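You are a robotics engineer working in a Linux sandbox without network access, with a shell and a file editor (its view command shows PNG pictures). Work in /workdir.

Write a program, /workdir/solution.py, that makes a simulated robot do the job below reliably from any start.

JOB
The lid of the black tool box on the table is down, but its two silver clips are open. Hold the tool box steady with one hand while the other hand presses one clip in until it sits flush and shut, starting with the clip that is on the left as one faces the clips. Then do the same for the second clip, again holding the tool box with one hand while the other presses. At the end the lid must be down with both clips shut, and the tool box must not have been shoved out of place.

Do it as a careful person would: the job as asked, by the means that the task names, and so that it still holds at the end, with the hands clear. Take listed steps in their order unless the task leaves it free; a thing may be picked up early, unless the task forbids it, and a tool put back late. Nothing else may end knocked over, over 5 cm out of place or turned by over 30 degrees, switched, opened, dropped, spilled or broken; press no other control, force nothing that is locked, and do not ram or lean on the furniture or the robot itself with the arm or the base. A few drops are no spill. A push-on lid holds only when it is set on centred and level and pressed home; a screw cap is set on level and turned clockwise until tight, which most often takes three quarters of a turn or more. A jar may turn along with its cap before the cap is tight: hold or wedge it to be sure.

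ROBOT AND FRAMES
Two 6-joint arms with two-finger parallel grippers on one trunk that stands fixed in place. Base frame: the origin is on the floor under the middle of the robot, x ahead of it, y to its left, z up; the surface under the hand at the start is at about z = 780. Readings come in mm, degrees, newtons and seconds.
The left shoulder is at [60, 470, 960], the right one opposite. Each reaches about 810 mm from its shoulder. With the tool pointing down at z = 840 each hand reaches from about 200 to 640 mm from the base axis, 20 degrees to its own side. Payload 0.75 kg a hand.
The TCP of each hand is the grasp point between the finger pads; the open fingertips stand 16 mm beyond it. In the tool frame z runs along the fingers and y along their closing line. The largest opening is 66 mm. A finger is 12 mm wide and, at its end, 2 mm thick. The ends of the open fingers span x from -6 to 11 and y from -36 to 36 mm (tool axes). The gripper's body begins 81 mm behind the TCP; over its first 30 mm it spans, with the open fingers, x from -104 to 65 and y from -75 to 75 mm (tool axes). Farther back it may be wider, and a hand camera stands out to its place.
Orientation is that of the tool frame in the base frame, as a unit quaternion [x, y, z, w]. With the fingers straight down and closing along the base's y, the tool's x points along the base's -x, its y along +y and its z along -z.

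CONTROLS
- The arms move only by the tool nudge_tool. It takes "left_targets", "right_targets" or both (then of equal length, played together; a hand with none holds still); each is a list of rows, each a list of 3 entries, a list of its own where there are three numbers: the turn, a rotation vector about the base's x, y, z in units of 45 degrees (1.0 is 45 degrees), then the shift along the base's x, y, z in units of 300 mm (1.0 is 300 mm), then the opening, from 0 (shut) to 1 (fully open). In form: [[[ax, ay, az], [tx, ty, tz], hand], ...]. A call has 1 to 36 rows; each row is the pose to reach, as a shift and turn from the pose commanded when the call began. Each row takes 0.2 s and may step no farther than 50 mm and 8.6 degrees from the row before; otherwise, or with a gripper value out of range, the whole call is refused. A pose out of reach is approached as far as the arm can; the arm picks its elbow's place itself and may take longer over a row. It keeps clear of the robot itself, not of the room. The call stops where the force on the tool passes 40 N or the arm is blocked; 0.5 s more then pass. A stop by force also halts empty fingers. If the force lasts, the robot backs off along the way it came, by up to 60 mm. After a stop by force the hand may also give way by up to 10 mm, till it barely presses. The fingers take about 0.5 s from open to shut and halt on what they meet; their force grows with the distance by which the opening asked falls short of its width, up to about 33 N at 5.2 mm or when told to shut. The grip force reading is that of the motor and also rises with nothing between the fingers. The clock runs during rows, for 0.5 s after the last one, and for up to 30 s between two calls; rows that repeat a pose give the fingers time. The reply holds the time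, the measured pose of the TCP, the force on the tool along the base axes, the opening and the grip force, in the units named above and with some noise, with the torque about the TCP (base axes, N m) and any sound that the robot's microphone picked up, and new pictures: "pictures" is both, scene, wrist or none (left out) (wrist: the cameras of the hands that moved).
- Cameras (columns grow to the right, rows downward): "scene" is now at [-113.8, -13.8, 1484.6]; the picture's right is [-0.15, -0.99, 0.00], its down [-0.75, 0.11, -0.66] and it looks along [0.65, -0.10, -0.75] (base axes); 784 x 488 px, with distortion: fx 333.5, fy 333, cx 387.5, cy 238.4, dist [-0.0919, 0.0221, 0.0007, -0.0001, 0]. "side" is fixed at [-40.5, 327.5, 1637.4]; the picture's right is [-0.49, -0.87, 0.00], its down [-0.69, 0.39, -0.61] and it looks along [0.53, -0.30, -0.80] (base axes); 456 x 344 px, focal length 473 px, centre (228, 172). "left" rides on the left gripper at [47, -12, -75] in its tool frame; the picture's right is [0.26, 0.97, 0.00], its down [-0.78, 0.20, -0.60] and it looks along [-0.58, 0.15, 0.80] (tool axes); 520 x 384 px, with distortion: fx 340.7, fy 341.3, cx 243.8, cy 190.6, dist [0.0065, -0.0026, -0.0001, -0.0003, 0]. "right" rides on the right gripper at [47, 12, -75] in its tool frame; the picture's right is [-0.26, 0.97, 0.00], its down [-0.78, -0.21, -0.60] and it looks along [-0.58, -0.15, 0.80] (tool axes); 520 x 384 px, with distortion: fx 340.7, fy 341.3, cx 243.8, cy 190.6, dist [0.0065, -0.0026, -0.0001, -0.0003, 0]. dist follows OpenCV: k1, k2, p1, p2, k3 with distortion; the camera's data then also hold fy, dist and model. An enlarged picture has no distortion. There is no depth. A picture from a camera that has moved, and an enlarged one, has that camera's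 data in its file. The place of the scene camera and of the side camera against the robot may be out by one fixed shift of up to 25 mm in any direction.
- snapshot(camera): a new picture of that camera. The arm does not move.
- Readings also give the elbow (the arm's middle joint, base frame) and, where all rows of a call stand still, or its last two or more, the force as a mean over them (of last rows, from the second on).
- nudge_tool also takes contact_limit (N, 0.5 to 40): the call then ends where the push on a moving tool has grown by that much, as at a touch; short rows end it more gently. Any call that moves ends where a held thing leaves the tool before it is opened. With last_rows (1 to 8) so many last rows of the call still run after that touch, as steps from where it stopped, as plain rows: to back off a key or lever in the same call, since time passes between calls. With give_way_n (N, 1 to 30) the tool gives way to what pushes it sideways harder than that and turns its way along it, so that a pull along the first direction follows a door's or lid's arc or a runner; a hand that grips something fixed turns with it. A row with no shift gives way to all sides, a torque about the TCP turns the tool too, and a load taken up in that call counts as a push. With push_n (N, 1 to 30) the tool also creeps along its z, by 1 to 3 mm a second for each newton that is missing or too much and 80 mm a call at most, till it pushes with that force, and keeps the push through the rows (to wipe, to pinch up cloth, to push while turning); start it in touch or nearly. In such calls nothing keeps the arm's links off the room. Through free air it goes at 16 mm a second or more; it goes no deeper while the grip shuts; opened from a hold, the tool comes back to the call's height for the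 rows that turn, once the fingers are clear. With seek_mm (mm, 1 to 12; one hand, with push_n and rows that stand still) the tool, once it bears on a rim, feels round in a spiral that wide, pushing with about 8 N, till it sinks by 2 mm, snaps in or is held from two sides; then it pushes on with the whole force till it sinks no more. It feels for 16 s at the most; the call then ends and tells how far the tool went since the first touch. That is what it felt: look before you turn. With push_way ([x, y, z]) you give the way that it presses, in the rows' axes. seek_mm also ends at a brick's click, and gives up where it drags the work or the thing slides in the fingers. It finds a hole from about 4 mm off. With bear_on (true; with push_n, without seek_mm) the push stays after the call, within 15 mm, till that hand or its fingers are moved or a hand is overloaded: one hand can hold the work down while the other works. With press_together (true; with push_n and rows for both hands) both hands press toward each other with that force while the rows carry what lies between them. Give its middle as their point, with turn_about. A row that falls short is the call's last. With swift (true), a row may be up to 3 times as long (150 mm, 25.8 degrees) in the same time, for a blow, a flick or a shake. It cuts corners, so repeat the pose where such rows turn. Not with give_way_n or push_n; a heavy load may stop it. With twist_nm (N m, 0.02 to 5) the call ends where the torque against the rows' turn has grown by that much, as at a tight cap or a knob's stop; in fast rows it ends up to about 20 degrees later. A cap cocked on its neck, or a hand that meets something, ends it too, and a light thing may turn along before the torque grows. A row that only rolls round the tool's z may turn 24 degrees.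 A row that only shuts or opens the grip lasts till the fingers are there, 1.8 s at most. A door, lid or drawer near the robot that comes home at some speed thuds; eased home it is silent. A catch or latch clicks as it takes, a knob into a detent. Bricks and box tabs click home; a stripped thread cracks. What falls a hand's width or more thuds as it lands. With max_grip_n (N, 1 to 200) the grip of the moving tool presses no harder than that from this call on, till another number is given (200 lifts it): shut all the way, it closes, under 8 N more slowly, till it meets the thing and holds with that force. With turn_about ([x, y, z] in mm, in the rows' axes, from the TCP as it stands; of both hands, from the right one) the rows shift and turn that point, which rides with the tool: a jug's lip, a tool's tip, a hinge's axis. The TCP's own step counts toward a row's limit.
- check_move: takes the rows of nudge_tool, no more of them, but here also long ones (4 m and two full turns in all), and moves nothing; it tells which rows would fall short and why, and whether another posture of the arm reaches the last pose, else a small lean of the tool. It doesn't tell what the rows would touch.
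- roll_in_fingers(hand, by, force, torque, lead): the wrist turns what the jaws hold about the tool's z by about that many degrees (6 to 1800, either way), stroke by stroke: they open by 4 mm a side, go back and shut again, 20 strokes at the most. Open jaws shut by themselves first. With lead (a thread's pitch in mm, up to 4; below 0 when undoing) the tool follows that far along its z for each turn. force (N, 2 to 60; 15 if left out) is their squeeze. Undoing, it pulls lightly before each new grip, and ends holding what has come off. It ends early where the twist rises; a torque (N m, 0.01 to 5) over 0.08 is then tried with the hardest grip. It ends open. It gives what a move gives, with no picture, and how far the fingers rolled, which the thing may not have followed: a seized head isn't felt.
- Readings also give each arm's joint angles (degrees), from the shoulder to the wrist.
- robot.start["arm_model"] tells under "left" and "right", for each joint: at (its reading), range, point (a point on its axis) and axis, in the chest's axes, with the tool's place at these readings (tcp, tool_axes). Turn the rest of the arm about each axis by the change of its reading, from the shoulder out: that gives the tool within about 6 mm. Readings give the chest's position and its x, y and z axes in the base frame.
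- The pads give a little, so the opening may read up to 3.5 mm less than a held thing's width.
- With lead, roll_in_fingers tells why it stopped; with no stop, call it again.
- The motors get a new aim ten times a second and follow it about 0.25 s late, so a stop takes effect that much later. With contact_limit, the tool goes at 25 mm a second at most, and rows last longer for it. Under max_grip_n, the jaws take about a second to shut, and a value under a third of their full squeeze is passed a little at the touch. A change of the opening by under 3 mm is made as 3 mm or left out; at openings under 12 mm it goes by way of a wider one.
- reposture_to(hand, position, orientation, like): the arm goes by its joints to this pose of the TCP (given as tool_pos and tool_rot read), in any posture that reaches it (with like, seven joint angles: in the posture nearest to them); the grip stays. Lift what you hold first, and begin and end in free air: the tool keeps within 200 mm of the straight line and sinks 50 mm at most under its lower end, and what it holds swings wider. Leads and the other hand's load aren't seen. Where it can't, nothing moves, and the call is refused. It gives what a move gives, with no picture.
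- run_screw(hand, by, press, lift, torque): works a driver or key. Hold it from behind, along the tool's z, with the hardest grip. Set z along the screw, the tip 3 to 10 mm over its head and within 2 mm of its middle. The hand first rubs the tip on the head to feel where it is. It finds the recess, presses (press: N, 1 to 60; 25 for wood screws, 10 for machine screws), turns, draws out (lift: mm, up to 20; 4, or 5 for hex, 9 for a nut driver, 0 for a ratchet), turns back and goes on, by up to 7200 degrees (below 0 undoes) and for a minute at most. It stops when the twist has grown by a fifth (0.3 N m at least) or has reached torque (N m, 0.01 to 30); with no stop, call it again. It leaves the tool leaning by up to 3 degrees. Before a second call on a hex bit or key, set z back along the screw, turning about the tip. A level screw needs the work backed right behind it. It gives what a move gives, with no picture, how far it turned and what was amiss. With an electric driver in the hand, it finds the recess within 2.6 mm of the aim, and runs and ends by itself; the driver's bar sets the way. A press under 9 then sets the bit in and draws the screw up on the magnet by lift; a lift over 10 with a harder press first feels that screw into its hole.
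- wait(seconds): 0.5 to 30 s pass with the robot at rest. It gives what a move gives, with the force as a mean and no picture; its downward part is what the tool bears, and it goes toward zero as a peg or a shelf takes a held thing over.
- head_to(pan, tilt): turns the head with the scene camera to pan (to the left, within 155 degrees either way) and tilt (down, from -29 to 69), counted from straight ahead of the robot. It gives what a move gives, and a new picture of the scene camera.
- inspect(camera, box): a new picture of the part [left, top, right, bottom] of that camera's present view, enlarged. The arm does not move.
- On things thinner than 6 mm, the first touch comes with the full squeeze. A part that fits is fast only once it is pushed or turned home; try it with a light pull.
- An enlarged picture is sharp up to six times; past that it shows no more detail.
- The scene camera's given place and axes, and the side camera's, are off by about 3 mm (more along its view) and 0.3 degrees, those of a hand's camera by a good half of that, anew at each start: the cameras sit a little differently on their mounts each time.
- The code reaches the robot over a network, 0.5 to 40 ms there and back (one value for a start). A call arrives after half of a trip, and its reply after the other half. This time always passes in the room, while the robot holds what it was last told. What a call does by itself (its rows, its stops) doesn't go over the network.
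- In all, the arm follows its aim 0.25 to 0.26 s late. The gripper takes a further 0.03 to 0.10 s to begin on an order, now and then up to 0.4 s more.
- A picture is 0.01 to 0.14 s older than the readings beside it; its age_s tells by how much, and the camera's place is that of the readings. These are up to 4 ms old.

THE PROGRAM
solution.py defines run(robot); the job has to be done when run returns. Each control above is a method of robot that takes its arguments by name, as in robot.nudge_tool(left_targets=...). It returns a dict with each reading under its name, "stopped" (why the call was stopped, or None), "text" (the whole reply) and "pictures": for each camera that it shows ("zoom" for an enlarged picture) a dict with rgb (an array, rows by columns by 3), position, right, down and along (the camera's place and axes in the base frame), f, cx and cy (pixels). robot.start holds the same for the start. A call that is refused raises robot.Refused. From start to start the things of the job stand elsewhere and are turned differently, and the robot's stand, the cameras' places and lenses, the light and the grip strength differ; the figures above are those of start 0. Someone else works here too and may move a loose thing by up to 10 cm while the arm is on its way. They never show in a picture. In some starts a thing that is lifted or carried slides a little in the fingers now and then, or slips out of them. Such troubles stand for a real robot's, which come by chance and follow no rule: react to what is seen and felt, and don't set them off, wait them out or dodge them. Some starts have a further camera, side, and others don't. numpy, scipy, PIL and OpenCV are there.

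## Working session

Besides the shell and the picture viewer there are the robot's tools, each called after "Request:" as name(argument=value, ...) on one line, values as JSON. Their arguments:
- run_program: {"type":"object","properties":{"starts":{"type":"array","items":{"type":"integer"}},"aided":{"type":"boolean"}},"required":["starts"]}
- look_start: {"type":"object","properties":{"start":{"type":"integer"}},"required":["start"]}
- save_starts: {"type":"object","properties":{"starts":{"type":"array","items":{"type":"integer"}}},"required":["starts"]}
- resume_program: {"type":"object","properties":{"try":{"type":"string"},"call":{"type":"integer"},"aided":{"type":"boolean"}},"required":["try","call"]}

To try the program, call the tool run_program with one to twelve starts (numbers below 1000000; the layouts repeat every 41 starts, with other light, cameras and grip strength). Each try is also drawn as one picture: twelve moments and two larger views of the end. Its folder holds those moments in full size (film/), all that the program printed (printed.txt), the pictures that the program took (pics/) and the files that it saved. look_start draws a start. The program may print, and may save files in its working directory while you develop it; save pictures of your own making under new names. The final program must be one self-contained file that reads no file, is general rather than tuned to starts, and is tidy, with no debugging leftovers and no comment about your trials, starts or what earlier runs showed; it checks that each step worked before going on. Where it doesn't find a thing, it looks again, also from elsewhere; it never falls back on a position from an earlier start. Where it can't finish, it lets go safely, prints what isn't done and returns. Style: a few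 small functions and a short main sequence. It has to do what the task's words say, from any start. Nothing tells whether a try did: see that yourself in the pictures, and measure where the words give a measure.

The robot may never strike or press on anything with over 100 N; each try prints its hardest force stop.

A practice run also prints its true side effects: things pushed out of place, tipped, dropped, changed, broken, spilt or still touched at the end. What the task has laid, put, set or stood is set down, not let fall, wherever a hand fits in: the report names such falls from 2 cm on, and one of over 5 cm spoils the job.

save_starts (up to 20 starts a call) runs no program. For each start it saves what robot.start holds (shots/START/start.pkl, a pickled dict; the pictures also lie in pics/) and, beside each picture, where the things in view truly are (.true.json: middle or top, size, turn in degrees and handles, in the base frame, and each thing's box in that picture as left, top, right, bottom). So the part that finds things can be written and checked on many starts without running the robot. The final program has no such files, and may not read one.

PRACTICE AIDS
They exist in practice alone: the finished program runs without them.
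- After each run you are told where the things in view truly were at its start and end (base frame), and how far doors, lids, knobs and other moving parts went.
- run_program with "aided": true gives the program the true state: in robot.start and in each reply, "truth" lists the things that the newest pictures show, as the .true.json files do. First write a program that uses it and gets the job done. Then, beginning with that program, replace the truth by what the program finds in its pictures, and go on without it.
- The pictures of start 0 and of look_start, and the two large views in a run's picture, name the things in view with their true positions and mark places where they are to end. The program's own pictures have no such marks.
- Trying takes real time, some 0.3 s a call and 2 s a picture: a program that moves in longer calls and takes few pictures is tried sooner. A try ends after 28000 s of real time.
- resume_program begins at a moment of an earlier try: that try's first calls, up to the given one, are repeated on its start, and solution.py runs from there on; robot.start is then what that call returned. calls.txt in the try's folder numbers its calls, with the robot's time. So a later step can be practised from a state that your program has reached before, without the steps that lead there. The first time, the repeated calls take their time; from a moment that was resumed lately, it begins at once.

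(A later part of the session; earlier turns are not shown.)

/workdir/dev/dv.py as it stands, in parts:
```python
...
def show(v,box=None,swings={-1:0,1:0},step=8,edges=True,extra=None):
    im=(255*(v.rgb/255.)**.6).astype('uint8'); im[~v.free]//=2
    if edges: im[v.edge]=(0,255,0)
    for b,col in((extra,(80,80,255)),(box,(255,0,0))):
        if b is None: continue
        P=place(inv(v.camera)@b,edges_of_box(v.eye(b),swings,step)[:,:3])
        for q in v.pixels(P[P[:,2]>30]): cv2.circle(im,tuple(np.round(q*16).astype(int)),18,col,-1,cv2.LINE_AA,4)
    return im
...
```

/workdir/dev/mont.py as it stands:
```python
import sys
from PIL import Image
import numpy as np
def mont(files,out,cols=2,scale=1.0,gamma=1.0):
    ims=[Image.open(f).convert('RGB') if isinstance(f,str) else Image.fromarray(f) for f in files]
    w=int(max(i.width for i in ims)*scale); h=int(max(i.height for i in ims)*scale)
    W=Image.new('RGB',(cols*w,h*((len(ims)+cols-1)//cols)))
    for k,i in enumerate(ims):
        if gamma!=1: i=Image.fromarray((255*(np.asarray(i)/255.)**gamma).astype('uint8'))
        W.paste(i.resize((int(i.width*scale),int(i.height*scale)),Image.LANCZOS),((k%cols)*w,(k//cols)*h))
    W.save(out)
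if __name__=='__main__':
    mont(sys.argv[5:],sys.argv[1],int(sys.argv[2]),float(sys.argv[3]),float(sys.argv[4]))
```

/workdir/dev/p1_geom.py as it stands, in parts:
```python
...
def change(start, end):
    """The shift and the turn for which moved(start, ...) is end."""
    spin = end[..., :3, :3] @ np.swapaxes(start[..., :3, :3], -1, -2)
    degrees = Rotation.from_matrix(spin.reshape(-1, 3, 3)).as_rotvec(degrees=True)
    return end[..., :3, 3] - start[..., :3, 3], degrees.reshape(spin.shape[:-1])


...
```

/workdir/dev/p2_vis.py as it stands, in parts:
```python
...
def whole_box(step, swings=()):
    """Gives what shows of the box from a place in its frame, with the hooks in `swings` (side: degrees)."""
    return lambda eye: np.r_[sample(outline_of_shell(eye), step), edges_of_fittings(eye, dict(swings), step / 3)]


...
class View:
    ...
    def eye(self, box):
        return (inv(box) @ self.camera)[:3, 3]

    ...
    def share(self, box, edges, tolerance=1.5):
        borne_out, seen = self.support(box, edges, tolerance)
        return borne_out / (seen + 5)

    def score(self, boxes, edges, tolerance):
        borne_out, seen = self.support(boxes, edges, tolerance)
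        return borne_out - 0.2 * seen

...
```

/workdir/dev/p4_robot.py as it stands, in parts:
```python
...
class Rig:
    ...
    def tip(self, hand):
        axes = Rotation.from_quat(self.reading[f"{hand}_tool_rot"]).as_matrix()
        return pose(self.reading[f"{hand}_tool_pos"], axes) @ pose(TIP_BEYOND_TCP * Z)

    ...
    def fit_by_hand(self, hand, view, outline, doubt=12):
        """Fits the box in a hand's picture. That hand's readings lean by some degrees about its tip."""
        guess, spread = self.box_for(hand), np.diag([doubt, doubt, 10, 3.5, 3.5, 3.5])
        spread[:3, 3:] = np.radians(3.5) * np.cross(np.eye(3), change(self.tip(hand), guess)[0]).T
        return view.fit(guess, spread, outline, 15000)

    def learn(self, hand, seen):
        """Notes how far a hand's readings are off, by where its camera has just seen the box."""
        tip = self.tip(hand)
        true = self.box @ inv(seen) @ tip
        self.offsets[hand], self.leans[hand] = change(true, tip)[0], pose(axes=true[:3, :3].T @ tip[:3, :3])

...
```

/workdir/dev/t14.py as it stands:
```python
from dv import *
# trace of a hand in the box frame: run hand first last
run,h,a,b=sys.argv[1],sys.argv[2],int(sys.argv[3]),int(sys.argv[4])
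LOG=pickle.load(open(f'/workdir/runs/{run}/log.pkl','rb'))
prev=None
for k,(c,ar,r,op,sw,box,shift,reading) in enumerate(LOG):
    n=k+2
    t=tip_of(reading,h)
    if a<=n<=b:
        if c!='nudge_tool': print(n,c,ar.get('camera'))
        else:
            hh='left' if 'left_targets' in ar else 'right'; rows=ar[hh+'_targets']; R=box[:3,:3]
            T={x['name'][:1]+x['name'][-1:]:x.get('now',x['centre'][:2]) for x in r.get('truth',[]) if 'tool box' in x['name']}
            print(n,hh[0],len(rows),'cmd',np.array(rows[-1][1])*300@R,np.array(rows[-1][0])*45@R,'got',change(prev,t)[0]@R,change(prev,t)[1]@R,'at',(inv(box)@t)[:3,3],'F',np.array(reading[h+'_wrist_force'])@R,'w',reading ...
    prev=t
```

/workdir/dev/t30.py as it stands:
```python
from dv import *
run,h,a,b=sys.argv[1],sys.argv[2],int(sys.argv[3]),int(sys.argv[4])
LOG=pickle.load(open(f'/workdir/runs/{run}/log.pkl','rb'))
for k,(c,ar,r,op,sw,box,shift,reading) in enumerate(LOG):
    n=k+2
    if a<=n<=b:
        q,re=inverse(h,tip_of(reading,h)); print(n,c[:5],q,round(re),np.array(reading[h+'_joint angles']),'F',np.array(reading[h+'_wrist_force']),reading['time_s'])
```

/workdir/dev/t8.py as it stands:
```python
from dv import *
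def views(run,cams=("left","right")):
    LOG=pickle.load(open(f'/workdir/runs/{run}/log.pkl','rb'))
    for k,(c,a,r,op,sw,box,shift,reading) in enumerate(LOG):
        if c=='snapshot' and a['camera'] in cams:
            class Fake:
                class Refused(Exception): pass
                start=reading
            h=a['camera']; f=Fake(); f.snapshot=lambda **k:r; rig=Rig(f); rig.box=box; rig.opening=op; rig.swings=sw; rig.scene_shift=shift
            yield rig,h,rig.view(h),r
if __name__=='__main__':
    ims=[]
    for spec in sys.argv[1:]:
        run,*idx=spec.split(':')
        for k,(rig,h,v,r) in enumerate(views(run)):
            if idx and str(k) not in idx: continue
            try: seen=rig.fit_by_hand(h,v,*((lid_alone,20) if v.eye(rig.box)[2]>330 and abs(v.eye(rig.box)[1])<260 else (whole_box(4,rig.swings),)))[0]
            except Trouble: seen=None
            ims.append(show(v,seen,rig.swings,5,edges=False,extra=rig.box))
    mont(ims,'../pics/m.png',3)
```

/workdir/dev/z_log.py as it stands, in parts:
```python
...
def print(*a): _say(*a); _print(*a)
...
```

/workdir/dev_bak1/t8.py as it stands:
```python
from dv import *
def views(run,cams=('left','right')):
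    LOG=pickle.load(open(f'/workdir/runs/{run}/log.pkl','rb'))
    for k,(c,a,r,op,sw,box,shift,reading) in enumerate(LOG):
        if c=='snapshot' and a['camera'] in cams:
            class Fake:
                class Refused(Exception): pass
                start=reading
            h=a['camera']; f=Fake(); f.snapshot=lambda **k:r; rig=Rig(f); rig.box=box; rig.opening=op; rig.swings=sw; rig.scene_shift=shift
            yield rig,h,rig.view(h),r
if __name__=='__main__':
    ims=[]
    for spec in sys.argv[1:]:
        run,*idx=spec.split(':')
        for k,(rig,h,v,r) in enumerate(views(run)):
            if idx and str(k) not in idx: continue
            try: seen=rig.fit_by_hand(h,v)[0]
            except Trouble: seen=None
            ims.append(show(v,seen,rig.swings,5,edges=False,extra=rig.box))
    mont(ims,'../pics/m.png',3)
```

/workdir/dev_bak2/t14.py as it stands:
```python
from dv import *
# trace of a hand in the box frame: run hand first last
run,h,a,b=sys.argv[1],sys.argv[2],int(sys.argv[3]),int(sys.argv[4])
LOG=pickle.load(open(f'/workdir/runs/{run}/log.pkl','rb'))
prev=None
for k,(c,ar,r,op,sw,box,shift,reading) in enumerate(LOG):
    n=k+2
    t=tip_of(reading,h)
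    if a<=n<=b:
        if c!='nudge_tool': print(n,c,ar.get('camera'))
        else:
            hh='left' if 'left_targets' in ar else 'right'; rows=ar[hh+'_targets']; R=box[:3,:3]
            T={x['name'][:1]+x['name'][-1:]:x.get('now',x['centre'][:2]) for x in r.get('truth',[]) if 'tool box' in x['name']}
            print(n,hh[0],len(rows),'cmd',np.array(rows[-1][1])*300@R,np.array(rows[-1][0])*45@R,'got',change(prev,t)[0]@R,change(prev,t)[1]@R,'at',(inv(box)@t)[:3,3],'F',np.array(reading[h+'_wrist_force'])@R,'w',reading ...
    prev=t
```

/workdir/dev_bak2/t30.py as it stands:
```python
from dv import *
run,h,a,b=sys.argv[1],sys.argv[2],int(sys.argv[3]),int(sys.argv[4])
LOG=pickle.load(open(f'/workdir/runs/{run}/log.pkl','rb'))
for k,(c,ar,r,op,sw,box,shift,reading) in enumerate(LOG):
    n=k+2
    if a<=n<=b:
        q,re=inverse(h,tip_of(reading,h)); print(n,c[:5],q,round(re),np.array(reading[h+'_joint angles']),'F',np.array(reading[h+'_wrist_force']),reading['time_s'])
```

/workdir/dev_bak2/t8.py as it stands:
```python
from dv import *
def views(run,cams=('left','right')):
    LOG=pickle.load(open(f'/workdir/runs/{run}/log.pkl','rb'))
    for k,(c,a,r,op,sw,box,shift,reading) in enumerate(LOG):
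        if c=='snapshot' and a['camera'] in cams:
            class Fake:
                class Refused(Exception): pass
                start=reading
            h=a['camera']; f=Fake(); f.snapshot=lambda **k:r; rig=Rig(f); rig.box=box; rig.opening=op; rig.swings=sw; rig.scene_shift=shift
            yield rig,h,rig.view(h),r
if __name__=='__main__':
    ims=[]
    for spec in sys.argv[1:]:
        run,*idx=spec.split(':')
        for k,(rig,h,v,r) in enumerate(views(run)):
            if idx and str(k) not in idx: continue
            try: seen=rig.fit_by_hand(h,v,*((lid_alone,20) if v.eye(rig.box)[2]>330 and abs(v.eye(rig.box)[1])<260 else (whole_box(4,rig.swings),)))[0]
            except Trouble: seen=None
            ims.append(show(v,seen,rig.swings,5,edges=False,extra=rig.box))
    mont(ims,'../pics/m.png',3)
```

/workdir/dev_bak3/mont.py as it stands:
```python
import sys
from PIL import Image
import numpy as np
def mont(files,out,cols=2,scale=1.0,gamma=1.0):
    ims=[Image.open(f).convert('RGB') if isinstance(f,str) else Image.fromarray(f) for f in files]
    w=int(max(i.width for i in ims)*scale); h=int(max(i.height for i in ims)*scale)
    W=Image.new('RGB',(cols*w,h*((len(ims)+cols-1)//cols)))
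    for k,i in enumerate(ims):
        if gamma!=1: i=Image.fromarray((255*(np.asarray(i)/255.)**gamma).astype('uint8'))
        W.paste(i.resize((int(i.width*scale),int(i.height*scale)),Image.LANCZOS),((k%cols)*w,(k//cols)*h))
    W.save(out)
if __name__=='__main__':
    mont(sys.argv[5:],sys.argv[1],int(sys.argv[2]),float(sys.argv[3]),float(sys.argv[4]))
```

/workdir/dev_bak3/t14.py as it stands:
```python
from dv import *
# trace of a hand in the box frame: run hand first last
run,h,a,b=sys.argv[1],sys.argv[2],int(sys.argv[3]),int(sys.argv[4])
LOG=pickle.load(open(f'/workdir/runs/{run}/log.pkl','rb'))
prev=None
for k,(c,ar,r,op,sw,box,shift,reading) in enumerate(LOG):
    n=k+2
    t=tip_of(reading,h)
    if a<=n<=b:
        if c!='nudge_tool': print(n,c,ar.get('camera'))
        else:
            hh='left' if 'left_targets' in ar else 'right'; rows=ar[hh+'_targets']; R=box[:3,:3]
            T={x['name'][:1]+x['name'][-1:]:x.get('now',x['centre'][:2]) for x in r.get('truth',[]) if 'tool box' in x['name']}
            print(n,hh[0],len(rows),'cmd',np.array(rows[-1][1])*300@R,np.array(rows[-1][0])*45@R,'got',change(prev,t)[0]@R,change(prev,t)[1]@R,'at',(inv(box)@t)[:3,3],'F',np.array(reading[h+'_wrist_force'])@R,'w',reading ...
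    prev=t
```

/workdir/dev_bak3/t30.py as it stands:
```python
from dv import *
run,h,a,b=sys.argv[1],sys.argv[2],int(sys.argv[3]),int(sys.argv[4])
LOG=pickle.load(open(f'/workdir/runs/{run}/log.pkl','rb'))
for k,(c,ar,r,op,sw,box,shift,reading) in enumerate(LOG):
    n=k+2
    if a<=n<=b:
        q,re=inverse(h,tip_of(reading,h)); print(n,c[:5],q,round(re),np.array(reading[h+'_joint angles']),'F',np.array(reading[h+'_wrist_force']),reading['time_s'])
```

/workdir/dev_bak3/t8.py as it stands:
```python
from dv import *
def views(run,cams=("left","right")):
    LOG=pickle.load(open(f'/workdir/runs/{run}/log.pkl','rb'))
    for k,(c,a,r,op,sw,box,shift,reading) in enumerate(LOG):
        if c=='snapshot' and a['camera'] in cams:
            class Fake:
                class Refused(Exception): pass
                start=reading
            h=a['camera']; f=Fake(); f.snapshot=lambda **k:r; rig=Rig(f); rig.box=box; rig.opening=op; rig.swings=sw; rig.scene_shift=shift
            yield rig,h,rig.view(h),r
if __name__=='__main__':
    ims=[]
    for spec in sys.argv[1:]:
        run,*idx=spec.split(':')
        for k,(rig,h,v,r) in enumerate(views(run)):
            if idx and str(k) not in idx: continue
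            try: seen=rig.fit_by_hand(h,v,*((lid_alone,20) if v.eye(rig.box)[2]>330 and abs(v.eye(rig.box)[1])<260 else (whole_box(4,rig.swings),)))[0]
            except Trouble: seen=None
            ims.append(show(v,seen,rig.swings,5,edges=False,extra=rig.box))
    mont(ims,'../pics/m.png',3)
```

Request:
run_program(starts=[40,81,122,163,73,74,77,78], aided=true)

```text
start 40: the program ran to its end; ended at 353 s after 184 calls; force stops 0; side effects: none; picture: runs/033_start40/film.png
truly, at the start (base frame, mm): tool box middle [391.0, -11.0, 842.0], turned 43.0 degrees; left tool box hook middle [374.0, -186.0, 870.0], turned to 90.0 degrees (shut 0.0, open 90.0); right tool box hook middle [566.0, -4.0, 870.0], turned to 90.0 degrees (shut 0.0, open 90.0); tool box lid middle [394.0, -15.0, 946.0], turned to -0.0 degrees (shut 0.0, open 105.0)
truly, at the end (base frame, mm): tool box middle [394.0, -10.0, 842.0], turned 44.0 degrees; left tool box hook middle [388.0, -175.0, 900.0], turned to 0.6 degrees (shut 0.0, open 90.0); right tool box hook middle [559.0, -10.0, 900.0], turned to 0.2 degrees (shut 0.0, open 90.0)
truly, parts that move: left tool box hook turns from 0 (shut) to 90 (open) degrees: 90 at the start, -0 to 90 on the way, 0.6 at the end; right tool box hook turns from 0 (shut) to 90 (open) degrees: 90 at the start, -0 to 90 on the way, 0.2 at the end; tool box lid turns from 0 (shut) to 105 (open) degrees: -0 at the start, -0 to -0 on the way, -0 at the end; swing handle turns from 0 (shut) to 50 (open) degrees: 38 at the start, 38 to 38 on the way, 38 at the end
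Both clips are shut and the box is in its place.

start 81: the program ran to its end; ended at 374 s after 223 calls; force stops 0; side effects: none; picture: runs/033_start81/film.png
truly, at the start (base frame, mm): tool box middle [391.0, -11.0, 842.0], turned 43.0 degrees; left tool box hook middle [374.0, -186.0, 870.0], turned to 90.0 degrees (shut 0.0, open 90.0); right tool box hook middle [566.0, -4.0, 870.0], turned to 90.0 degrees (shut 0.0, open 90.0); tool box lid middle [394.0, -15.0, 946.0], turned to -0.0 degrees (shut 0.0, open 105.0)
truly, at the end (base frame, mm): tool box middle [388.0, -8.0, 842.0], turned 44.0 degrees; left tool box hook middle [382.0, -173.0, 900.0], turned to 0.7 degrees (shut 0.0, open 90.0); right tool box hook middle [553.0, -9.0, 900.0], turned to 0.2 degrees (shut 0.0, open 90.0)
truly, parts that move: left tool box hook turns from 0 (shut) to 90 (open) degrees: 90 at the start, -0 to 90 on the way, 0.7 at the end; right tool box hook turns from 0 (shut) to 90 (open) degrees: 90 at the start, -0 to 90 on the way, 0.2 at the end; tool box lid turns from 0 (shut) to 105 (open) degrees: -0 at the start, -0 to -0 on the way, -0 at the end; swing handle turns from 0 (shut) to 50 (open) degrees: 38 at the start, 38 to 38 on the way, 38 at the end
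Both clips are shut and the box is in its place.

start 122: the program ran to its end; ended at 384 s after 222 calls; force stops 0; side effects: none; picture: runs/033_start122/film.png
truly, at the start (base frame, mm): tool box middle [391.0, -11.0, 842.0], turned 43.0 degrees; left tool box hook middle [374.0, -186.0, 870.0], turned to 90.0 degrees (shut 0.0, open 90.0); right tool box hook middle [566.0, -4.0, 870.0], turned to 90.0 degrees (shut 0.0, open 90.0); tool box lid middle [394.0, -15.0, 946.0], turned to -0.0 degrees (shut 0.0, open 105.0)
truly, at the end (base frame, mm): tool box middle [394.0, -12.0, 842.0], turned 45.0 degrees; left tool box hook middle [390.0, -177.0, 900.0], turned to 0.7 degrees (shut 0.0, open 90.0); right tool box hook middle [559.0, -10.0, 900.0], turned to 0.3 degrees (shut 0.0, open 90.0)
truly, parts that move: left tool box hook turns from 0 (shut) to 90 (open) degrees: 90 at the start, -0 to 90 on the way, 0.7 at the end; right tool box hook turns from 0 (shut) to 90 (open) degrees: 90 at the start, -0 to 90 on the way, 0.3 at the end; tool box lid turns from 0 (shut) to 105 (open) degrees: -0 at the start, -0 to -0 on the way, -0 at the end; swing handle turns from 0 (shut) to 50 (open) degrees: 38 at the start, 38 to 38 on the way, 38 at the end
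Both clips are shut and the box is in its place.

start 163: the program ran to its end; ended at 390 s after 217 calls; force stops 1, the hardest at 40 N; side effects: none; picture: runs/033_start163/film.png
truly, at the start (base frame, mm): tool box middle [391.0, -11.0, 842.0], turned 43.0 degrees; left tool box hook middle [374.0, -186.0, 870.0], turned to 90.0 degrees (shut 0.0, open 90.0); right tool box hook middle [566.0, -4.0, 870.0], turned to 90.0 degrees (shut 0.0, open 90.0); tool box lid middle [394.0, -15.0, 946.0], turned to -0.0 degrees (shut 0.0, open 105.0); swing handle middle [596.0, -710.0, 1167.0], turned to 38.0 degrees (shut 0.0, open 50.0)
truly, at the end (base frame, mm): tool box middle [396.0, -10.0, 842.0], turned 42.0 degrees; left tool box hook middle [385.0, -175.0, 900.0], turned to 0.7 degrees (shut 0.0, open 90.0); right tool box hook middle [561.0, -16.0, 900.0], turned to 0.2 degrees (shut 0.0, open 90.0)
truly, parts that move: left tool box hook turns from 0 (shut) to 90 (open) degrees: 90 at the start, -0 to 90 on the way, 0.7 at the end; right tool box hook turns from 0 (shut) to 90 (open) degrees: 90 at the start, -0 to 90 on the way, 0.2 at the end; tool box lid turns from 0 (shut) to 105 (open) degrees: -0 at the start, -0 to -0 on the way, -0 at the end; swing handle turns from 0 (shut) to 50 (open) degrees: 38 at the start, 38 to 38 on the way, 38 at the end
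  STOP 177 stopped in row 3 (right hand): the force on the tool passed its limit at 40 N (the readings are from after the stop); th
putting the box back: the right hand was held up (stopped in row 3 (right hand): the force on the tool passed its limit at 40 N (the readings are from after the stop); the commanded pose is now the measured one)
Both clips are shut and the box is in its place.

start 73: the program ran to its end; ended at 334 s after 188 calls; force stops 0; side effects: none; picture: runs/033_start73/film.png
truly, at the start (base frame, mm): tool box middle [484.0, -161.0, 842.0], turned 155.0 degrees; left tool box hook middle [653.0, -114.0, 870.0], turned to 90.0 degrees (shut 0.0, open 90.0); right tool box hook middle [414.0, -1.0, 870.0], turned to 90.0 degrees (shut 0.0, open 90.0); tool box lid middle [487.0, -157.0, 946.0], turned to -0.0 degrees (shut 0.0, open 105.0)
truly, at the end (base frame, mm): tool box middle [486.0, -160.0, 842.0], turned 152.0 degrees; left tool box hook middle [645.0, -114.0, 900.0], turned to 0.5 degrees (shut 0.0, open 90.0); right tool box hook middle [435.0, -3.0, 900.0], turned to 0.2 degrees (shut 0.0, open 90.0); tool box lid middle [489.0, -156.0, 946.0], turned to -0.0 degrees (shut 0.0, open 105.0)
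truly, parts that move: left tool box hook turns from 0 (shut) to 90 (open) degrees: 90 at the start, -0 to 90 on the way, 0.5 at the end; right tool box hook turns from 0 (shut) to 90 (open) degrees: 90 at the start, -0 to 90 on the way, 0.2 at the end; tool box lid turns from 0 (shut) to 105 (open) degrees: -0 at the start, -0 to -0 on the way, -0 at the end
Both clips are shut and the box is in its place.

start 74: the program ran to its end; ended at 403 s after 246 calls; force stops 0; side effects: none; picture: runs/033_start74/film.png
truly, at the start (base frame, mm): tool box middle [509.0, -173.0, 842.0], turned 127.0 degrees; left tool box hook middle [680.0, -210.0, 870.0], turned to 90.0 degrees (shut 0.0, open 90.0); right tool box hook middle [522.0, 1.0, 870.0], turned to 90.0 degrees (shut 0.0, open 90.0); tool box lid middle [513.0, -170.0, 946.0], turned to -0.0 degrees (shut 0.0, open 105.0)
truly, at the end (base frame, mm): tool box middle [510.0, -175.0, 842.0], turned 126.0 degrees; left tool box hook middle [673.0, -204.0, 900.0], turned to 0.6 degrees (shut 0.0, open 90.0); right tool box hook middle [534.0, -11.0, 900.0], turned to 0.3 degrees (shut 0.0, open 90.0); tool box lid middle [514.0, -172.0, 946.0], turned to -0.0 degrees (shut 0.0, open 105.0)
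truly, parts that move: left tool box hook turns from 0 (shut) to 90 (open) degrees: 90 at the start, -0 to 90 on the way, 0.6 at the end; right tool box hook turns from 0 (shut) to 90 (open) degrees: 90 at the start, -0 to 90 on the way, 0.3 at the end; tool box lid turns from 0 (shut) to 105 (open) degrees: -0 at the start, -0 to -0 on the way, -0 at the end
Both clips are shut and the box is in its place.

start 77: the program ran to its end; ended at 381 s after 233 calls; force stops 0; side effects: none; picture: runs/033_start77/film.png
truly, at the start (base frame, mm): tool box middle [434.0, -65.0, 842.0], turned 126.0 degrees; left tool box hook middle [605.0, -103.0, 870.0], turned to 90.0 degrees (shut 0.0, open 90.0); right tool box hook middle [449.0, 109.0, 870.0], turned to 90.0 degrees (shut 0.0, open 90.0); tool box lid middle [438.0, -62.0, 946.0], turned to -0.0 degrees (shut 0.0, open 105.0)
truly, at the end (base frame, mm): tool box middle [434.0, -67.0, 842.0], turned 126.0 degrees; left tool box hook middle [596.0, -96.0, 900.0], turned to 0.5 degrees (shut 0.0, open 90.0); right tool box hook middle [458.0, 96.0, 900.0], turned to 0.2 degrees (shut 0.0, open 90.0)
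truly, parts that move: left tool box hook turns from 0 (shut) to 90 (open) degrees: 90 at the start, -0 to 90 on the way, 0.5 at the end; right tool box hook turns from 0 (shut) to 90 (open) degrees: 90 at the start, -0 to 90 on the way, 0.2 at the end; tool box lid turns from 0 (shut) to 105 (open) degrees: -0 at the start, -0 to -0 on the way, -0 at the end
Both clips are shut and the box is in its place.

start 78: the program ran to its end; ended at 406 s after 236 calls; force stops 1, the hardest at 40 N; side effects: none; picture: runs/033_start78/film.png
truly, at the start (base frame, mm): tool box middle [427.0, 24.0, 842.0], turned 56.0 degrees; left tool box hook middle [448.0, -150.0, 870.0], turned to 90.0 degrees (shut 0.0, open 90.0); right tool box hook middle [597.0, 68.0, 870.0], turned to 90.0 degrees (shut 0.0, open 90.0); tool box lid middle [431.0, 21.0, 946.0], turned to -0.0 degrees (shut 0.0, open 105.0)
truly, at the end (base frame, mm): tool box middle [425.0, 27.0, 842.0], turned 57.0 degrees; left tool box hook middle [455.0, -136.0, 900.0], turned to 0.8 degrees (shut 0.0, open 90.0); right tool box hook middle [586.0, 62.0, 900.0], turned to 0.3 degrees (shut 0.0, open 90.0)
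truly, parts that move: left tool box hook turns from 0 (shut) to 90 (open) degrees: 90 at the start, -0 to 90 on the way, 0.8 at the end; right tool box hook turns from 0 (shut) to 90 (open) degrees: 90 at the start, -0 to 90 on the way, 0.3 at the end; tool box lid turns from 0 (shut) to 105 (open) degrees: -0 at the start, -0 to -0 on the way, -0 at the end
  STOP 116 stopped in row 1 (right hand): the force on the tool passed its limit at 40 N (the readings are from after the stop); th
shutting the right clip: the right hand was held up (stopped in row 1 (right hand): the force on the tool passed its limit at 40 N (the readings are from after the stop); the commanded pose is now the measured one)
Both clips are shut and the box is in its place.
```

```bash
cd /workdir/dev; for s in 163 81; do grep -E "^(plan_s|take_h|locate|  STOP)" ../runs/033_start$s/full.txt | sed -n '/plan_s/,$p' | sed -E 's/\), [^]]*\]/)/' | cut -c1-90; done; python3 t14.py 033_start163 right 172 180;  grep -E "^(plan_s|take_h|locate|  STOP)" ../runs/033_start78/full.txt | sed -n '/plan_s/,/STOP/p' | sed -E 's/\), [^]]*\]/)/' | cut -c1-90; python3 t14.py 033_start78 right 108 118; python3 t30.py 033_start78 right 113 117
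```

```text
plan_s [422.9 -42.8  25.5] [ 28.3 -28.3 -18. ]
locate #63 [395.1 -15.7  43.4] 0.63 [(391.0, -12.0, 43.0)
take_h right [ 5.9  0.  -8.1] [0.3 6.4 0.7] 9.8
locate #72 [395.1 -14.7  43.4] 0.65 [(391.0, -12.0, 44.0)
locate #78 [425.5 -41.5  34.7] 0.64 [(423.0, -38.0, 35.0)
locate #80 [434.3 -59.5  30.7] 0.66 [(432.0, -56.0, 31.0)
locate #85 [419.3 -36.7  24.7] 0.63 [(417.0, -34.0, 25.0)
locate #91 [419.3 -37.1  24.7] 0.64 [(416.0, -34.0, 25.0)
locate #96 [420.3 -42.5  24.4] 0.63 [(418.0, -39.0, 25.0)
locate #104 [421.4 -44.5  24.2] 0.65 [(419.0, -41.0, 24.0)
locate #108 [421.7 -45.3  23.8] 0.63 [(419.0, -41.0, 24.0)
locate #111 [422.  -45.3  23.9] 0.64 [(419.0, -41.0, 24.0)
locate #116 [422.1 -45.6  23.7] 0.62 [(419.0, -42.0, 24.0)
locate #154 [421.1 -45.9  24.2] 0.64 [(419.0, -42.0, 24.0)
locate #155 [421.  -45.9  24.2] 0.64 [(419.0, -42.0, 24.0)
locate #159 [421.3 -45.7  24.2] 0.63 [(419.0, -42.0, 24.0)
take_h right [ 5.9  0.  -8.1] [-2.4  2.9  1.1] 9.7
locate #168 [421.6 -44.8  24.2] 0.65 [(419.0, -42.0, 25.0)
locate #175 [397.8 -12.9  34.3] 0.63 [(396.0, -10.0, 35.0)
  STOP 177 stopped in row 3 (right hand): the force on the tool passed its limit at 40 N (
locate #183 [398.3 -15.6  34.1] 0.63 [(396.0, -12.0, 34.0)
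locate #188 [398.1 -15.4  34. ] 0.63 [(396.0, -12.0, 34.0)
take_h right [ 5.9  0.  -8.1] [0.  4.3 1.1] 9.7
locate #196 [397.9 -14.6  34.2] 0.63 [(396.0, -12.0, 34.0)
locate #203 [403.7 -29.1  37.6] 0.64 [(401.0, -26.0, 38.0)
locate #208 [399.2 -12.9  41.9] 0.65 [(396.0, -10.0, 42.0)
locate #217 [399.4 -12.9  42. ] 0.66 [(396.0, -10.0, 42.0)
plan_s [430.  -45.1  25.4] [ 42.4 -42.4 -18. ]
locate #63 [388.   -3.6  43.3] 0.60 [(391.0, -12.0, 43.0)
take_h right [ 6.8  0.  -7.3] [ 8.5 -5.4  1.9] 9.9
locate #70 [388.4  -4.1  43.2] 0.60 [(392.0, -13.0, 43.0)
locate #75 [419.7 -36.5  31.4] 0.57 [(425.0, -45.0, 32.0)
locate #77 [429.3 -44.8  28.4] 0.58 [(435.0, -53.0, 28.0)
locate #80 [436.  -53.6  26.1] 0.58 [(441.0, -62.0, 26.0)
locate #86 [436.7 -53.7  25.8] 0.59 [(442.0, -62.0, 26.0)
locate #91 [428.4 -39.8  27.9] 0.60 [(433.0, -48.0, 28.0)
locate #99 [433.6 -51.5  24.1] 0.56 [(438.0, -60.0, 24.0)
locate #108 [437.4 -50.1  24.3] 0.59 [(442.0, -59.0, 25.0)
locate #113 [426.6 -40.8  25.7] 0.62 [(432.0, -49.0, 26.0)
locate #119 [425.  -43.   25.4] 0.60 [(429.0, -52.0, 26.0)
locate #124 [434.5 -52.4  24.2] 0.58 [(439.0, -61.0, 24.0)
locate #130 [433.2 -41.5  25.6] 0.59 [(438.0, -50.0, 26.0)
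locate #139 [432.8 -41.1  25.8] 0.62 [(438.0, -50.0, 26.0)
locate #143 [433.5 -41.4  25.6] 0.61 [(438.0, -50.0, 26.0)
locate #146 [432.8 -41.7  25.7] 0.63 [(438.0, -50.0, 26.0)
locate #151 [432.9 -41.7  25.9] 0.61 [(438.0, -50.0, 26.0)
locate #189 [433.2 -42.4  25.9] 0.62 [(438.0, -51.0, 26.0)
locate #190 [433.4 -42.4  25.9] 0.62 [(438.0, -51.0, 26.0)
locate #194 [433.3 -42.2  25.9] 0.62 [(438.0, -51.0, 26.0)
take_h right [ 5.9  0.  -8.1] [ 9.8 -7.1  1.4] 9.6
locate #202 [433.3 -42.5  25.9] 0.59 [(438.0, -51.0, 26.0)
locate #209 [400.4  -5.5  39.9] 0.60 [(404.0, -14.0, 40.0)
locate #214 [384.5   0.2  43.7] 0.59 [(388.0, -8.0, 44.0)
locate #223 [384.8   0.4  43.7] 0.61 [(388.0, -8.0, 44.0)
172 r 3 cmd [-6.5 17.3  0.1] [1.2 0.8 0.1] got [-2.8 17.4 -0.2] [ 0.4 -0.5  1.2] at [ -0.8  44.9 184.9] F [ -6.6 -13.9   6.6] w 13.3 P3 [0.6, 0.1]
173 r 1 cmd [-3.7  0.2  0.2] [ 0.8  1.3 -1.1] got [-0.2  0.  -0.1] [ 0.9  0.6 -0.9] at [ -1.   44.9 184.8] F [ -1.8 -10.9   3.1] w 12.8 P3 [0.6, 0.1]
174 r 1 cmd [-3.5  0.3  0.1] [-0.1  0.7 -0.2] got [ 0.   0.  -0.1] [0. 0. 0.] at [ -1.   44.9 184.7] F [10.8 -5.2  6.7] w 12.8 P3 [0.6, 0.1]
175 snapshot scene
176 r 1 cmd [-0.  -0.1  0.1] [-0.   0.8  3.4] got [-0.7  0.4  0.2] [0.2 0.7 2.5] at [  7.8   5.  184.8] F [ 5.9 -8.2  2.9] w 14.2 P3 [0.6, 0.2]
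177 r 3 cmd [ -3.6 -17.8   0. ] [-0.2  0.   0.9] got [-1.9 -1.6  0.3] [ 1.2 -0.1  0.1] at [  5.9   3.5 185.1] F [-12.3  -5.9  -5.7] w 14.3 P3 [0.6, 0.2]
178 r 3 cmd [0. 0. 0.] [0. 0. 0.] got [-0.1  1.9  0.1] [ 0.3 -0.2  0.2] at [  5.8   5.3 185.3] F [1.8 1.8 0.1] w 41.8  [0.6, 0.2]
179 r 5 cmd [ 0.2 -1.7 58.2] [ 0.3 -1.2 -0.2] got [ 3.5 -0.9 38.5] [-0.9  0.3  0.6] at [  9.3   4.5 223.8] F [ 1.9  0.9 -7.7] w 41.8  [0.6, 0.2]
180 r 24 cmd [-203.7 -214.8  198.4] [  4.4   4.  -27. ] got [-199.5 -220.7  222.9] [  4.5   2.3 -27.3] at [-190.2 -216.2  446.6] F [10.2  0.3  9.8] w 41.8  [0.6, 0.2]
plan_s [432.8   7.7  26.2] [-40.   0. -30.]
locate #68 [473.9   6.4  56.1] 0.63 [(429.0, 22.0, 56.0)
take_h right [ 6.8  0.  -7.3] [-40.2   9.1   0. ] 10.0
locate #76 [473.6   6.4  56.1] 0.64 [(429.0, 23.0, 56.0)
locate #84 [436.5  21.8  43.6] 0.60 [(391.0, 40.0, 43.0)
locate #91 [437.2  10.2  37.8] 0.58 [(394.0, 27.0, 38.0)
locate #99 [439.9  -5.9  33.3] 0.58 [(396.0, 11.0, 33.0)
locate #104 [440.4   4.3  31.7] 0.58 [(397.0, 22.0, 31.0)
locate #109 [441.2  -7.8  28.4] 0.56 [(398.0, 10.0, 28.0)
locate #114 [441.4   4.6  29.1] 0.55 [(398.0, 22.0, 29.0)
  STOP 116 stopped in row 1 (right hand): the force on the tool passed its limit at 40 N (
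108 r 1 cmd [ 1.3 -3.3 -0. ] [-0.1 -0.1 -0.5] got [-1.1 -1.3 -0. ] [-0.1  0.2 -0.2] at [-24.5  15.6 182.3] F [18.7 -0.2  4.8] w 10.5 P3 [0.3, 90.0]
109 snapshot scene
110 r 3 cmd [ 0.  17.6 -0.1] [-0.  -0.3 -0.1] got [-0.  -0.6 -0.1] [-0.6  0.1 -1.5] at [-20.3  24.6 182.1] F [ -9.1 -24.5  10.8] w 11.0 P3 [0.3, 90.0]
111 r 3 cmd [-0.  17.8 -0.1] [ 0.6 -0.4  1.4] got [5.  9.3 0.4] [ 0.3 -0.5 -0.1] at [-15.3  33.9 182.5] F [ -6.8 -27.    7.8] w 11.8 P3 [0.3, 90.0]
112 r 2 cmd [-4.9  8.5  0. ] [0.3 0.1 1.5] got [0.4 1.8 0.3] [ 0.1 -0.1  0.4] at [-14.9  35.7 182.8] F [  6.6 -16.8  13.4] w 11.5 P3 [0.3, 90.0]
113 r 2 cmd [-5.3  6.7  0. ] [0.3 0.1 1.1] got [ 0.7  0.7 -0.1] [-0.4 -0.1  0.8] at [-14.1  36.4 182.8] F [ 27.2 -11.4  10.5] w 11.5 P3 [0.3, 90.0]
114 snapshot scene
115 r 2 cmd [-6.  -9.4  0.1] [0.6 0.2 0.2] got [-3.4 -4.9 -0.2] [0.8 0.  0.6] at [-23.2  21.  182.5] F [38.2 -4.2  9. ] w 10.5 P3 [0.3, 90.0]
116 r 1 cmd [-2.6 -4.2  0. ] [-0.2  0.2 -0.4] got [-0.8 -1.2 -0.1] [ 0.1 -0.  -0.1] at [-24.   19.8 182.5] F [1.8 0.7 0.7] w 10.2 P3 [0.3, 90.0]
117 r 3 cmd [0. 0. 0.] [0. 0. 0.] got [-0.1  0.5  0.6] [-0.1 -0.1 -0.1] at [-24.1  20.3 183.1] F [-7.5 -6.7 -2.7] w 42.2  [0.3, 90.0]
118 r 5 cmd [ 0.2 -0.4 57.8] [ 1.  -1.1  0.1] got [ 1.6  1.9 38. ] [-0.   0.3  0.3] at [-22.5  22.2 221.1] F [ 0.4  0.3 -8.4] w 42.2  [0.3, 90.0]
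113 nudge [ 64.   38.7  67.4 -41.6  45.7  67.9] 504 [ 64.   27.5   0.   78.6 -41.4  45.7  67.7] F [29.3  2.9 10.5] 213.4
114 snaps [ 64.   38.7  67.4 -41.6  45.7  67.9] 504 [ 64.   27.5   0.   78.6 -41.4  45.7  67.7] F [29.3  2.9 10.5] 213.4
115 nudge [ 63.4  37.2  69.9 -41.2  43.7  67.8] 497 [ 63.4  26.    0.   81.1 -41.2  43.7  67.7] F [35.4 14.9  9. ] 214.9
116 nudge [ 63.3  36.9  70.4 -41.3  43.5  68.1] 495 [ 63.3  25.7   0.   81.5 -41.1  43.5  67.9] F [1.2 1.5 0.7] 215.7
117 nudge [ 63.4  37.   70.2 -41.5  43.7  68.1] 496 [ 63.4  25.7   0.   81.4 -41.3  43.7  67.9] F [-3.3 -9.5 -2.7] 217.0
```

```bash
cd /workdir/dev; head -24 ../runs/033_start78/full.txt | cut -c1-120; cat > t48.py <<'E'
from dv import *
import re
# scene error before and after the survey, and the survey's own fits, over logged runs
for d in sorted(glob.glob('../runs/02[3-9]*')+glob.glob('../runs/03[2-9]*')):
    try: L=open(d+'/full.txt').read().split('\n')
    except Exception: continue
    err=[];fits=[]
    for l in L:
        if l.startswith('hold_b') or l.startswith('plan_s'): break
        m=[float(x) for x in re.findall(r'-?\d+\.?\d*',l)]
        if l.startswith('locate') and len(m)>7: err.append((round(m[1]-m[5]),round(m[2]-m[6])))
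        if l.startswith('fit_by'): fits.append((l.split()[2][0],m[1],*map(round,m[2:5])))
    if err and (np.hypot(*err[-1])>13 or len(sys.argv)>1): print(d[8:],err[0],'->',err[-1],fits)
E
python3 t48.py
```

```text
locate #9 [417.6  26.1  56.1] 0.63 [(427.0, 24.0, 56.0), 90.0, 90.0, -0.0]
locate #12 [417.5  26.1  56.1] 0.60 [(427.0, 24.0, 56.0), 90.0, 90.0, -0.0]
fit_by #13 left 0.68 [12.7  2.5  3. ] [ 0.4 -0.2  0.4]
fit_by #13 left 0.51 [ 68.6 -22.6 -14.4] [3.  1.9 0.7]
locate #16 [472.3   8.   56.2] 0.62 [(427.0, 24.0, 56.0), 90.0, 90.0, -0.0]
locate #21 [472.3   8.   56.1] 0.63 [(427.0, 24.0, 56.0), 90.0, 90.0, -0.0]
locate #26 [472.4   8.1  56.2] 0.60 [(427.0, 24.0, 56.0), 90.0, 90.0, -0.0]
hold_b left [ 0. 52.] [ 2.6 -1.5 19. ]
locate #30 [472.7   7.6  56.2] 0.61 [(427.0, 24.0, 56.0), 90.0, 90.0, -0.0]
fit_by #31 right 0.35 [-36.6  10.7   2.6] [ 1.6  3.9 -1.8]
read_s 0.0 0.56 [(427.0, 24.0, 56.0), 90.0, 90.0, -0.0]
fit_by #31 right 0.16 [-33.7  -5.7   5.9] [ 0.5 -0.2  0.2]
read_s 91.5 0.16 [(427.0, 24.0, 56.0), 90.0, 90.0, -0.0]
fit_by #31 right 0.18 [-23.9   9.4   5.5] [-0.3  0.7  1. ]
fit_by #31 right 0.20 [-35.4  10.4  14.5] [-2.5 -1.5 -0.5]
read_s 13.5 0.28 [(427.0, 24.0, 56.0), 90.0, 90.0, -0.0]
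fit_by #31 right 0.28 [-35.8   8.5   7.7] [ 0.3  2.8 -1.2]
fit_by #31 right 0.18 [-24.6   9.7   5.3] [-0.3  0.5  0.9]
read_s 22.5 0.15 [(427.0, 24.0, 56.0), 90.0, 90.0, -0.0]
fit_by #31 right 0.20 [-34.9   6.2   6.8] [-0.7 -0.7 -0.7]
read_s 0.0 0.56 [(427.0, 24.0, 56.0), 90.0, 90.0, -0.0]
fit_by #33 right 0.39 [-39.2  10.3   5.1] [ 1.5  2.7 -2.1]
read_s 1.5 0.51 [(428.0, 23.0, 56.0), 90.0, 90.0, -0.0]
fit_by #33 right 0.40 [-38.8  10.7   4.6] [ 1.5  2.5 -1.9]
023_start42 (10, 2) -> (-13, 6) [('l', 0.52, -30, 4, 7), ('l', 0.51, -31, 6, 7)]
023_start55 (-1, 9) -> (-7, 16) [('l', 0.61, -9, 8, -11), ('l', 0.61, -8, 9, -12)]
024_start69 (-22, 11) -> (-23, 11) [('l', 0.32, 17, -4, -1), ('l', 0.32, 9, 6, 0), ('l', 0.33, 18, -4, -2), ('l', 0.31, 17, -4, -2), ('l', 0.31, 17, -4, -2)]
026_start90 (6, -16) -> (-14, 14) [('l', 0.61, -28, 32, -3), ('l', 0.63, -26, 38, -4)]
029_start168 (0, -14) -> (-18, 17) [('l', 0.61, -24, 36, -7), ('l', 0.6, -23, 38, -7)]
029_start172 (15, 11) -> (-11, 14) [('l', 0.64, -32, 4, 0), ('l', 0.63, -32, 4, 0)]
029_start175 (18, 3) -> (0, -24) [('l', 0.66, -20, -9, 0), ('l', 0.58, -23, -32, -12)]
033_start78 (-9, 2) -> (45, -16) [('l', 0.68, 13, 2, 3), ('l', 0.51, 69, -23, -14)]
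```

```bash
cd /workdir/dev; cat > t49.py <<'E'
from t8 import *
ims=[]
for run in ('033_start78','029_start175'):
    rig,h,v,r=next(views(run))
    a,sa,ha=rig.fit_by_hand(h,v,lid_alone,20); rig.learn(h,a); o=rig.offsets[h].copy()
    W=whole_box(4,rig.swings)
    ims.append(show(v,a,rig.swings,5,edges=True))
    for k in range(3):
        b,sb,hb=rig.fit_by_hand(h,v,W,20); print(run,o,round(ha,2),'whole at lid fit',round(v.score(a,W(v.eye(a)),1.5)),round(v.share(a,W(v.eye(a))),2),'|',change(rig.box@inv(b)@rig.tip(h),rig.tip(h))[0],round(sb),round(hb,2))
    ims.append(show(v,b,rig.swings,5,edges=False))
    b,sb,hb=rig.fit_by_hand(h,v,W,5); print('  narrow',change(rig.box@inv(b)@rig.tip(h),rig.tip(h))[0],round(sb),round(hb,2))
mont(ims,'../pics/m.png',2,1.3)
E
python3 t49.py
```

```text
033_start78 [ 8.5 10.3  0.3] 0.69 whole at lid fit 96 0.68 | [ 9.2 11.   0. ] 97 0.69
033_start78 [ 8.5 10.3  0.3] 0.69 whole at lid fit 96 0.68 | [ 68.9 -21.9 -15.5] 123 0.51
033_start78 [ 8.5 10.3  0.3] 0.69 whole at lid fit 96 0.68 | [ 9.2 11.   0. ] 97 0.69
  narrow [ 8.9 10.6  0.1] 97 0.69
029_start175 [-20.2  -8.7   0.1] 0.66 whole at lid fit 83 0.66 | [-22.6 -32.4 -11.6] 92 0.58
029_start175 [-20.2  -8.7   0.1] 0.66 whole at lid fit 83 0.66 | [-22.6 -32.4 -11.6] 92 0.58
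029_start175 [-20.2  -8.7   0.1] 0.66 whole at lid fit 83 0.66 | [-22.7 -32.4 -11.6] 92 0.58
  narrow [-20.8  -9.4   0.7] 84 0.66
```

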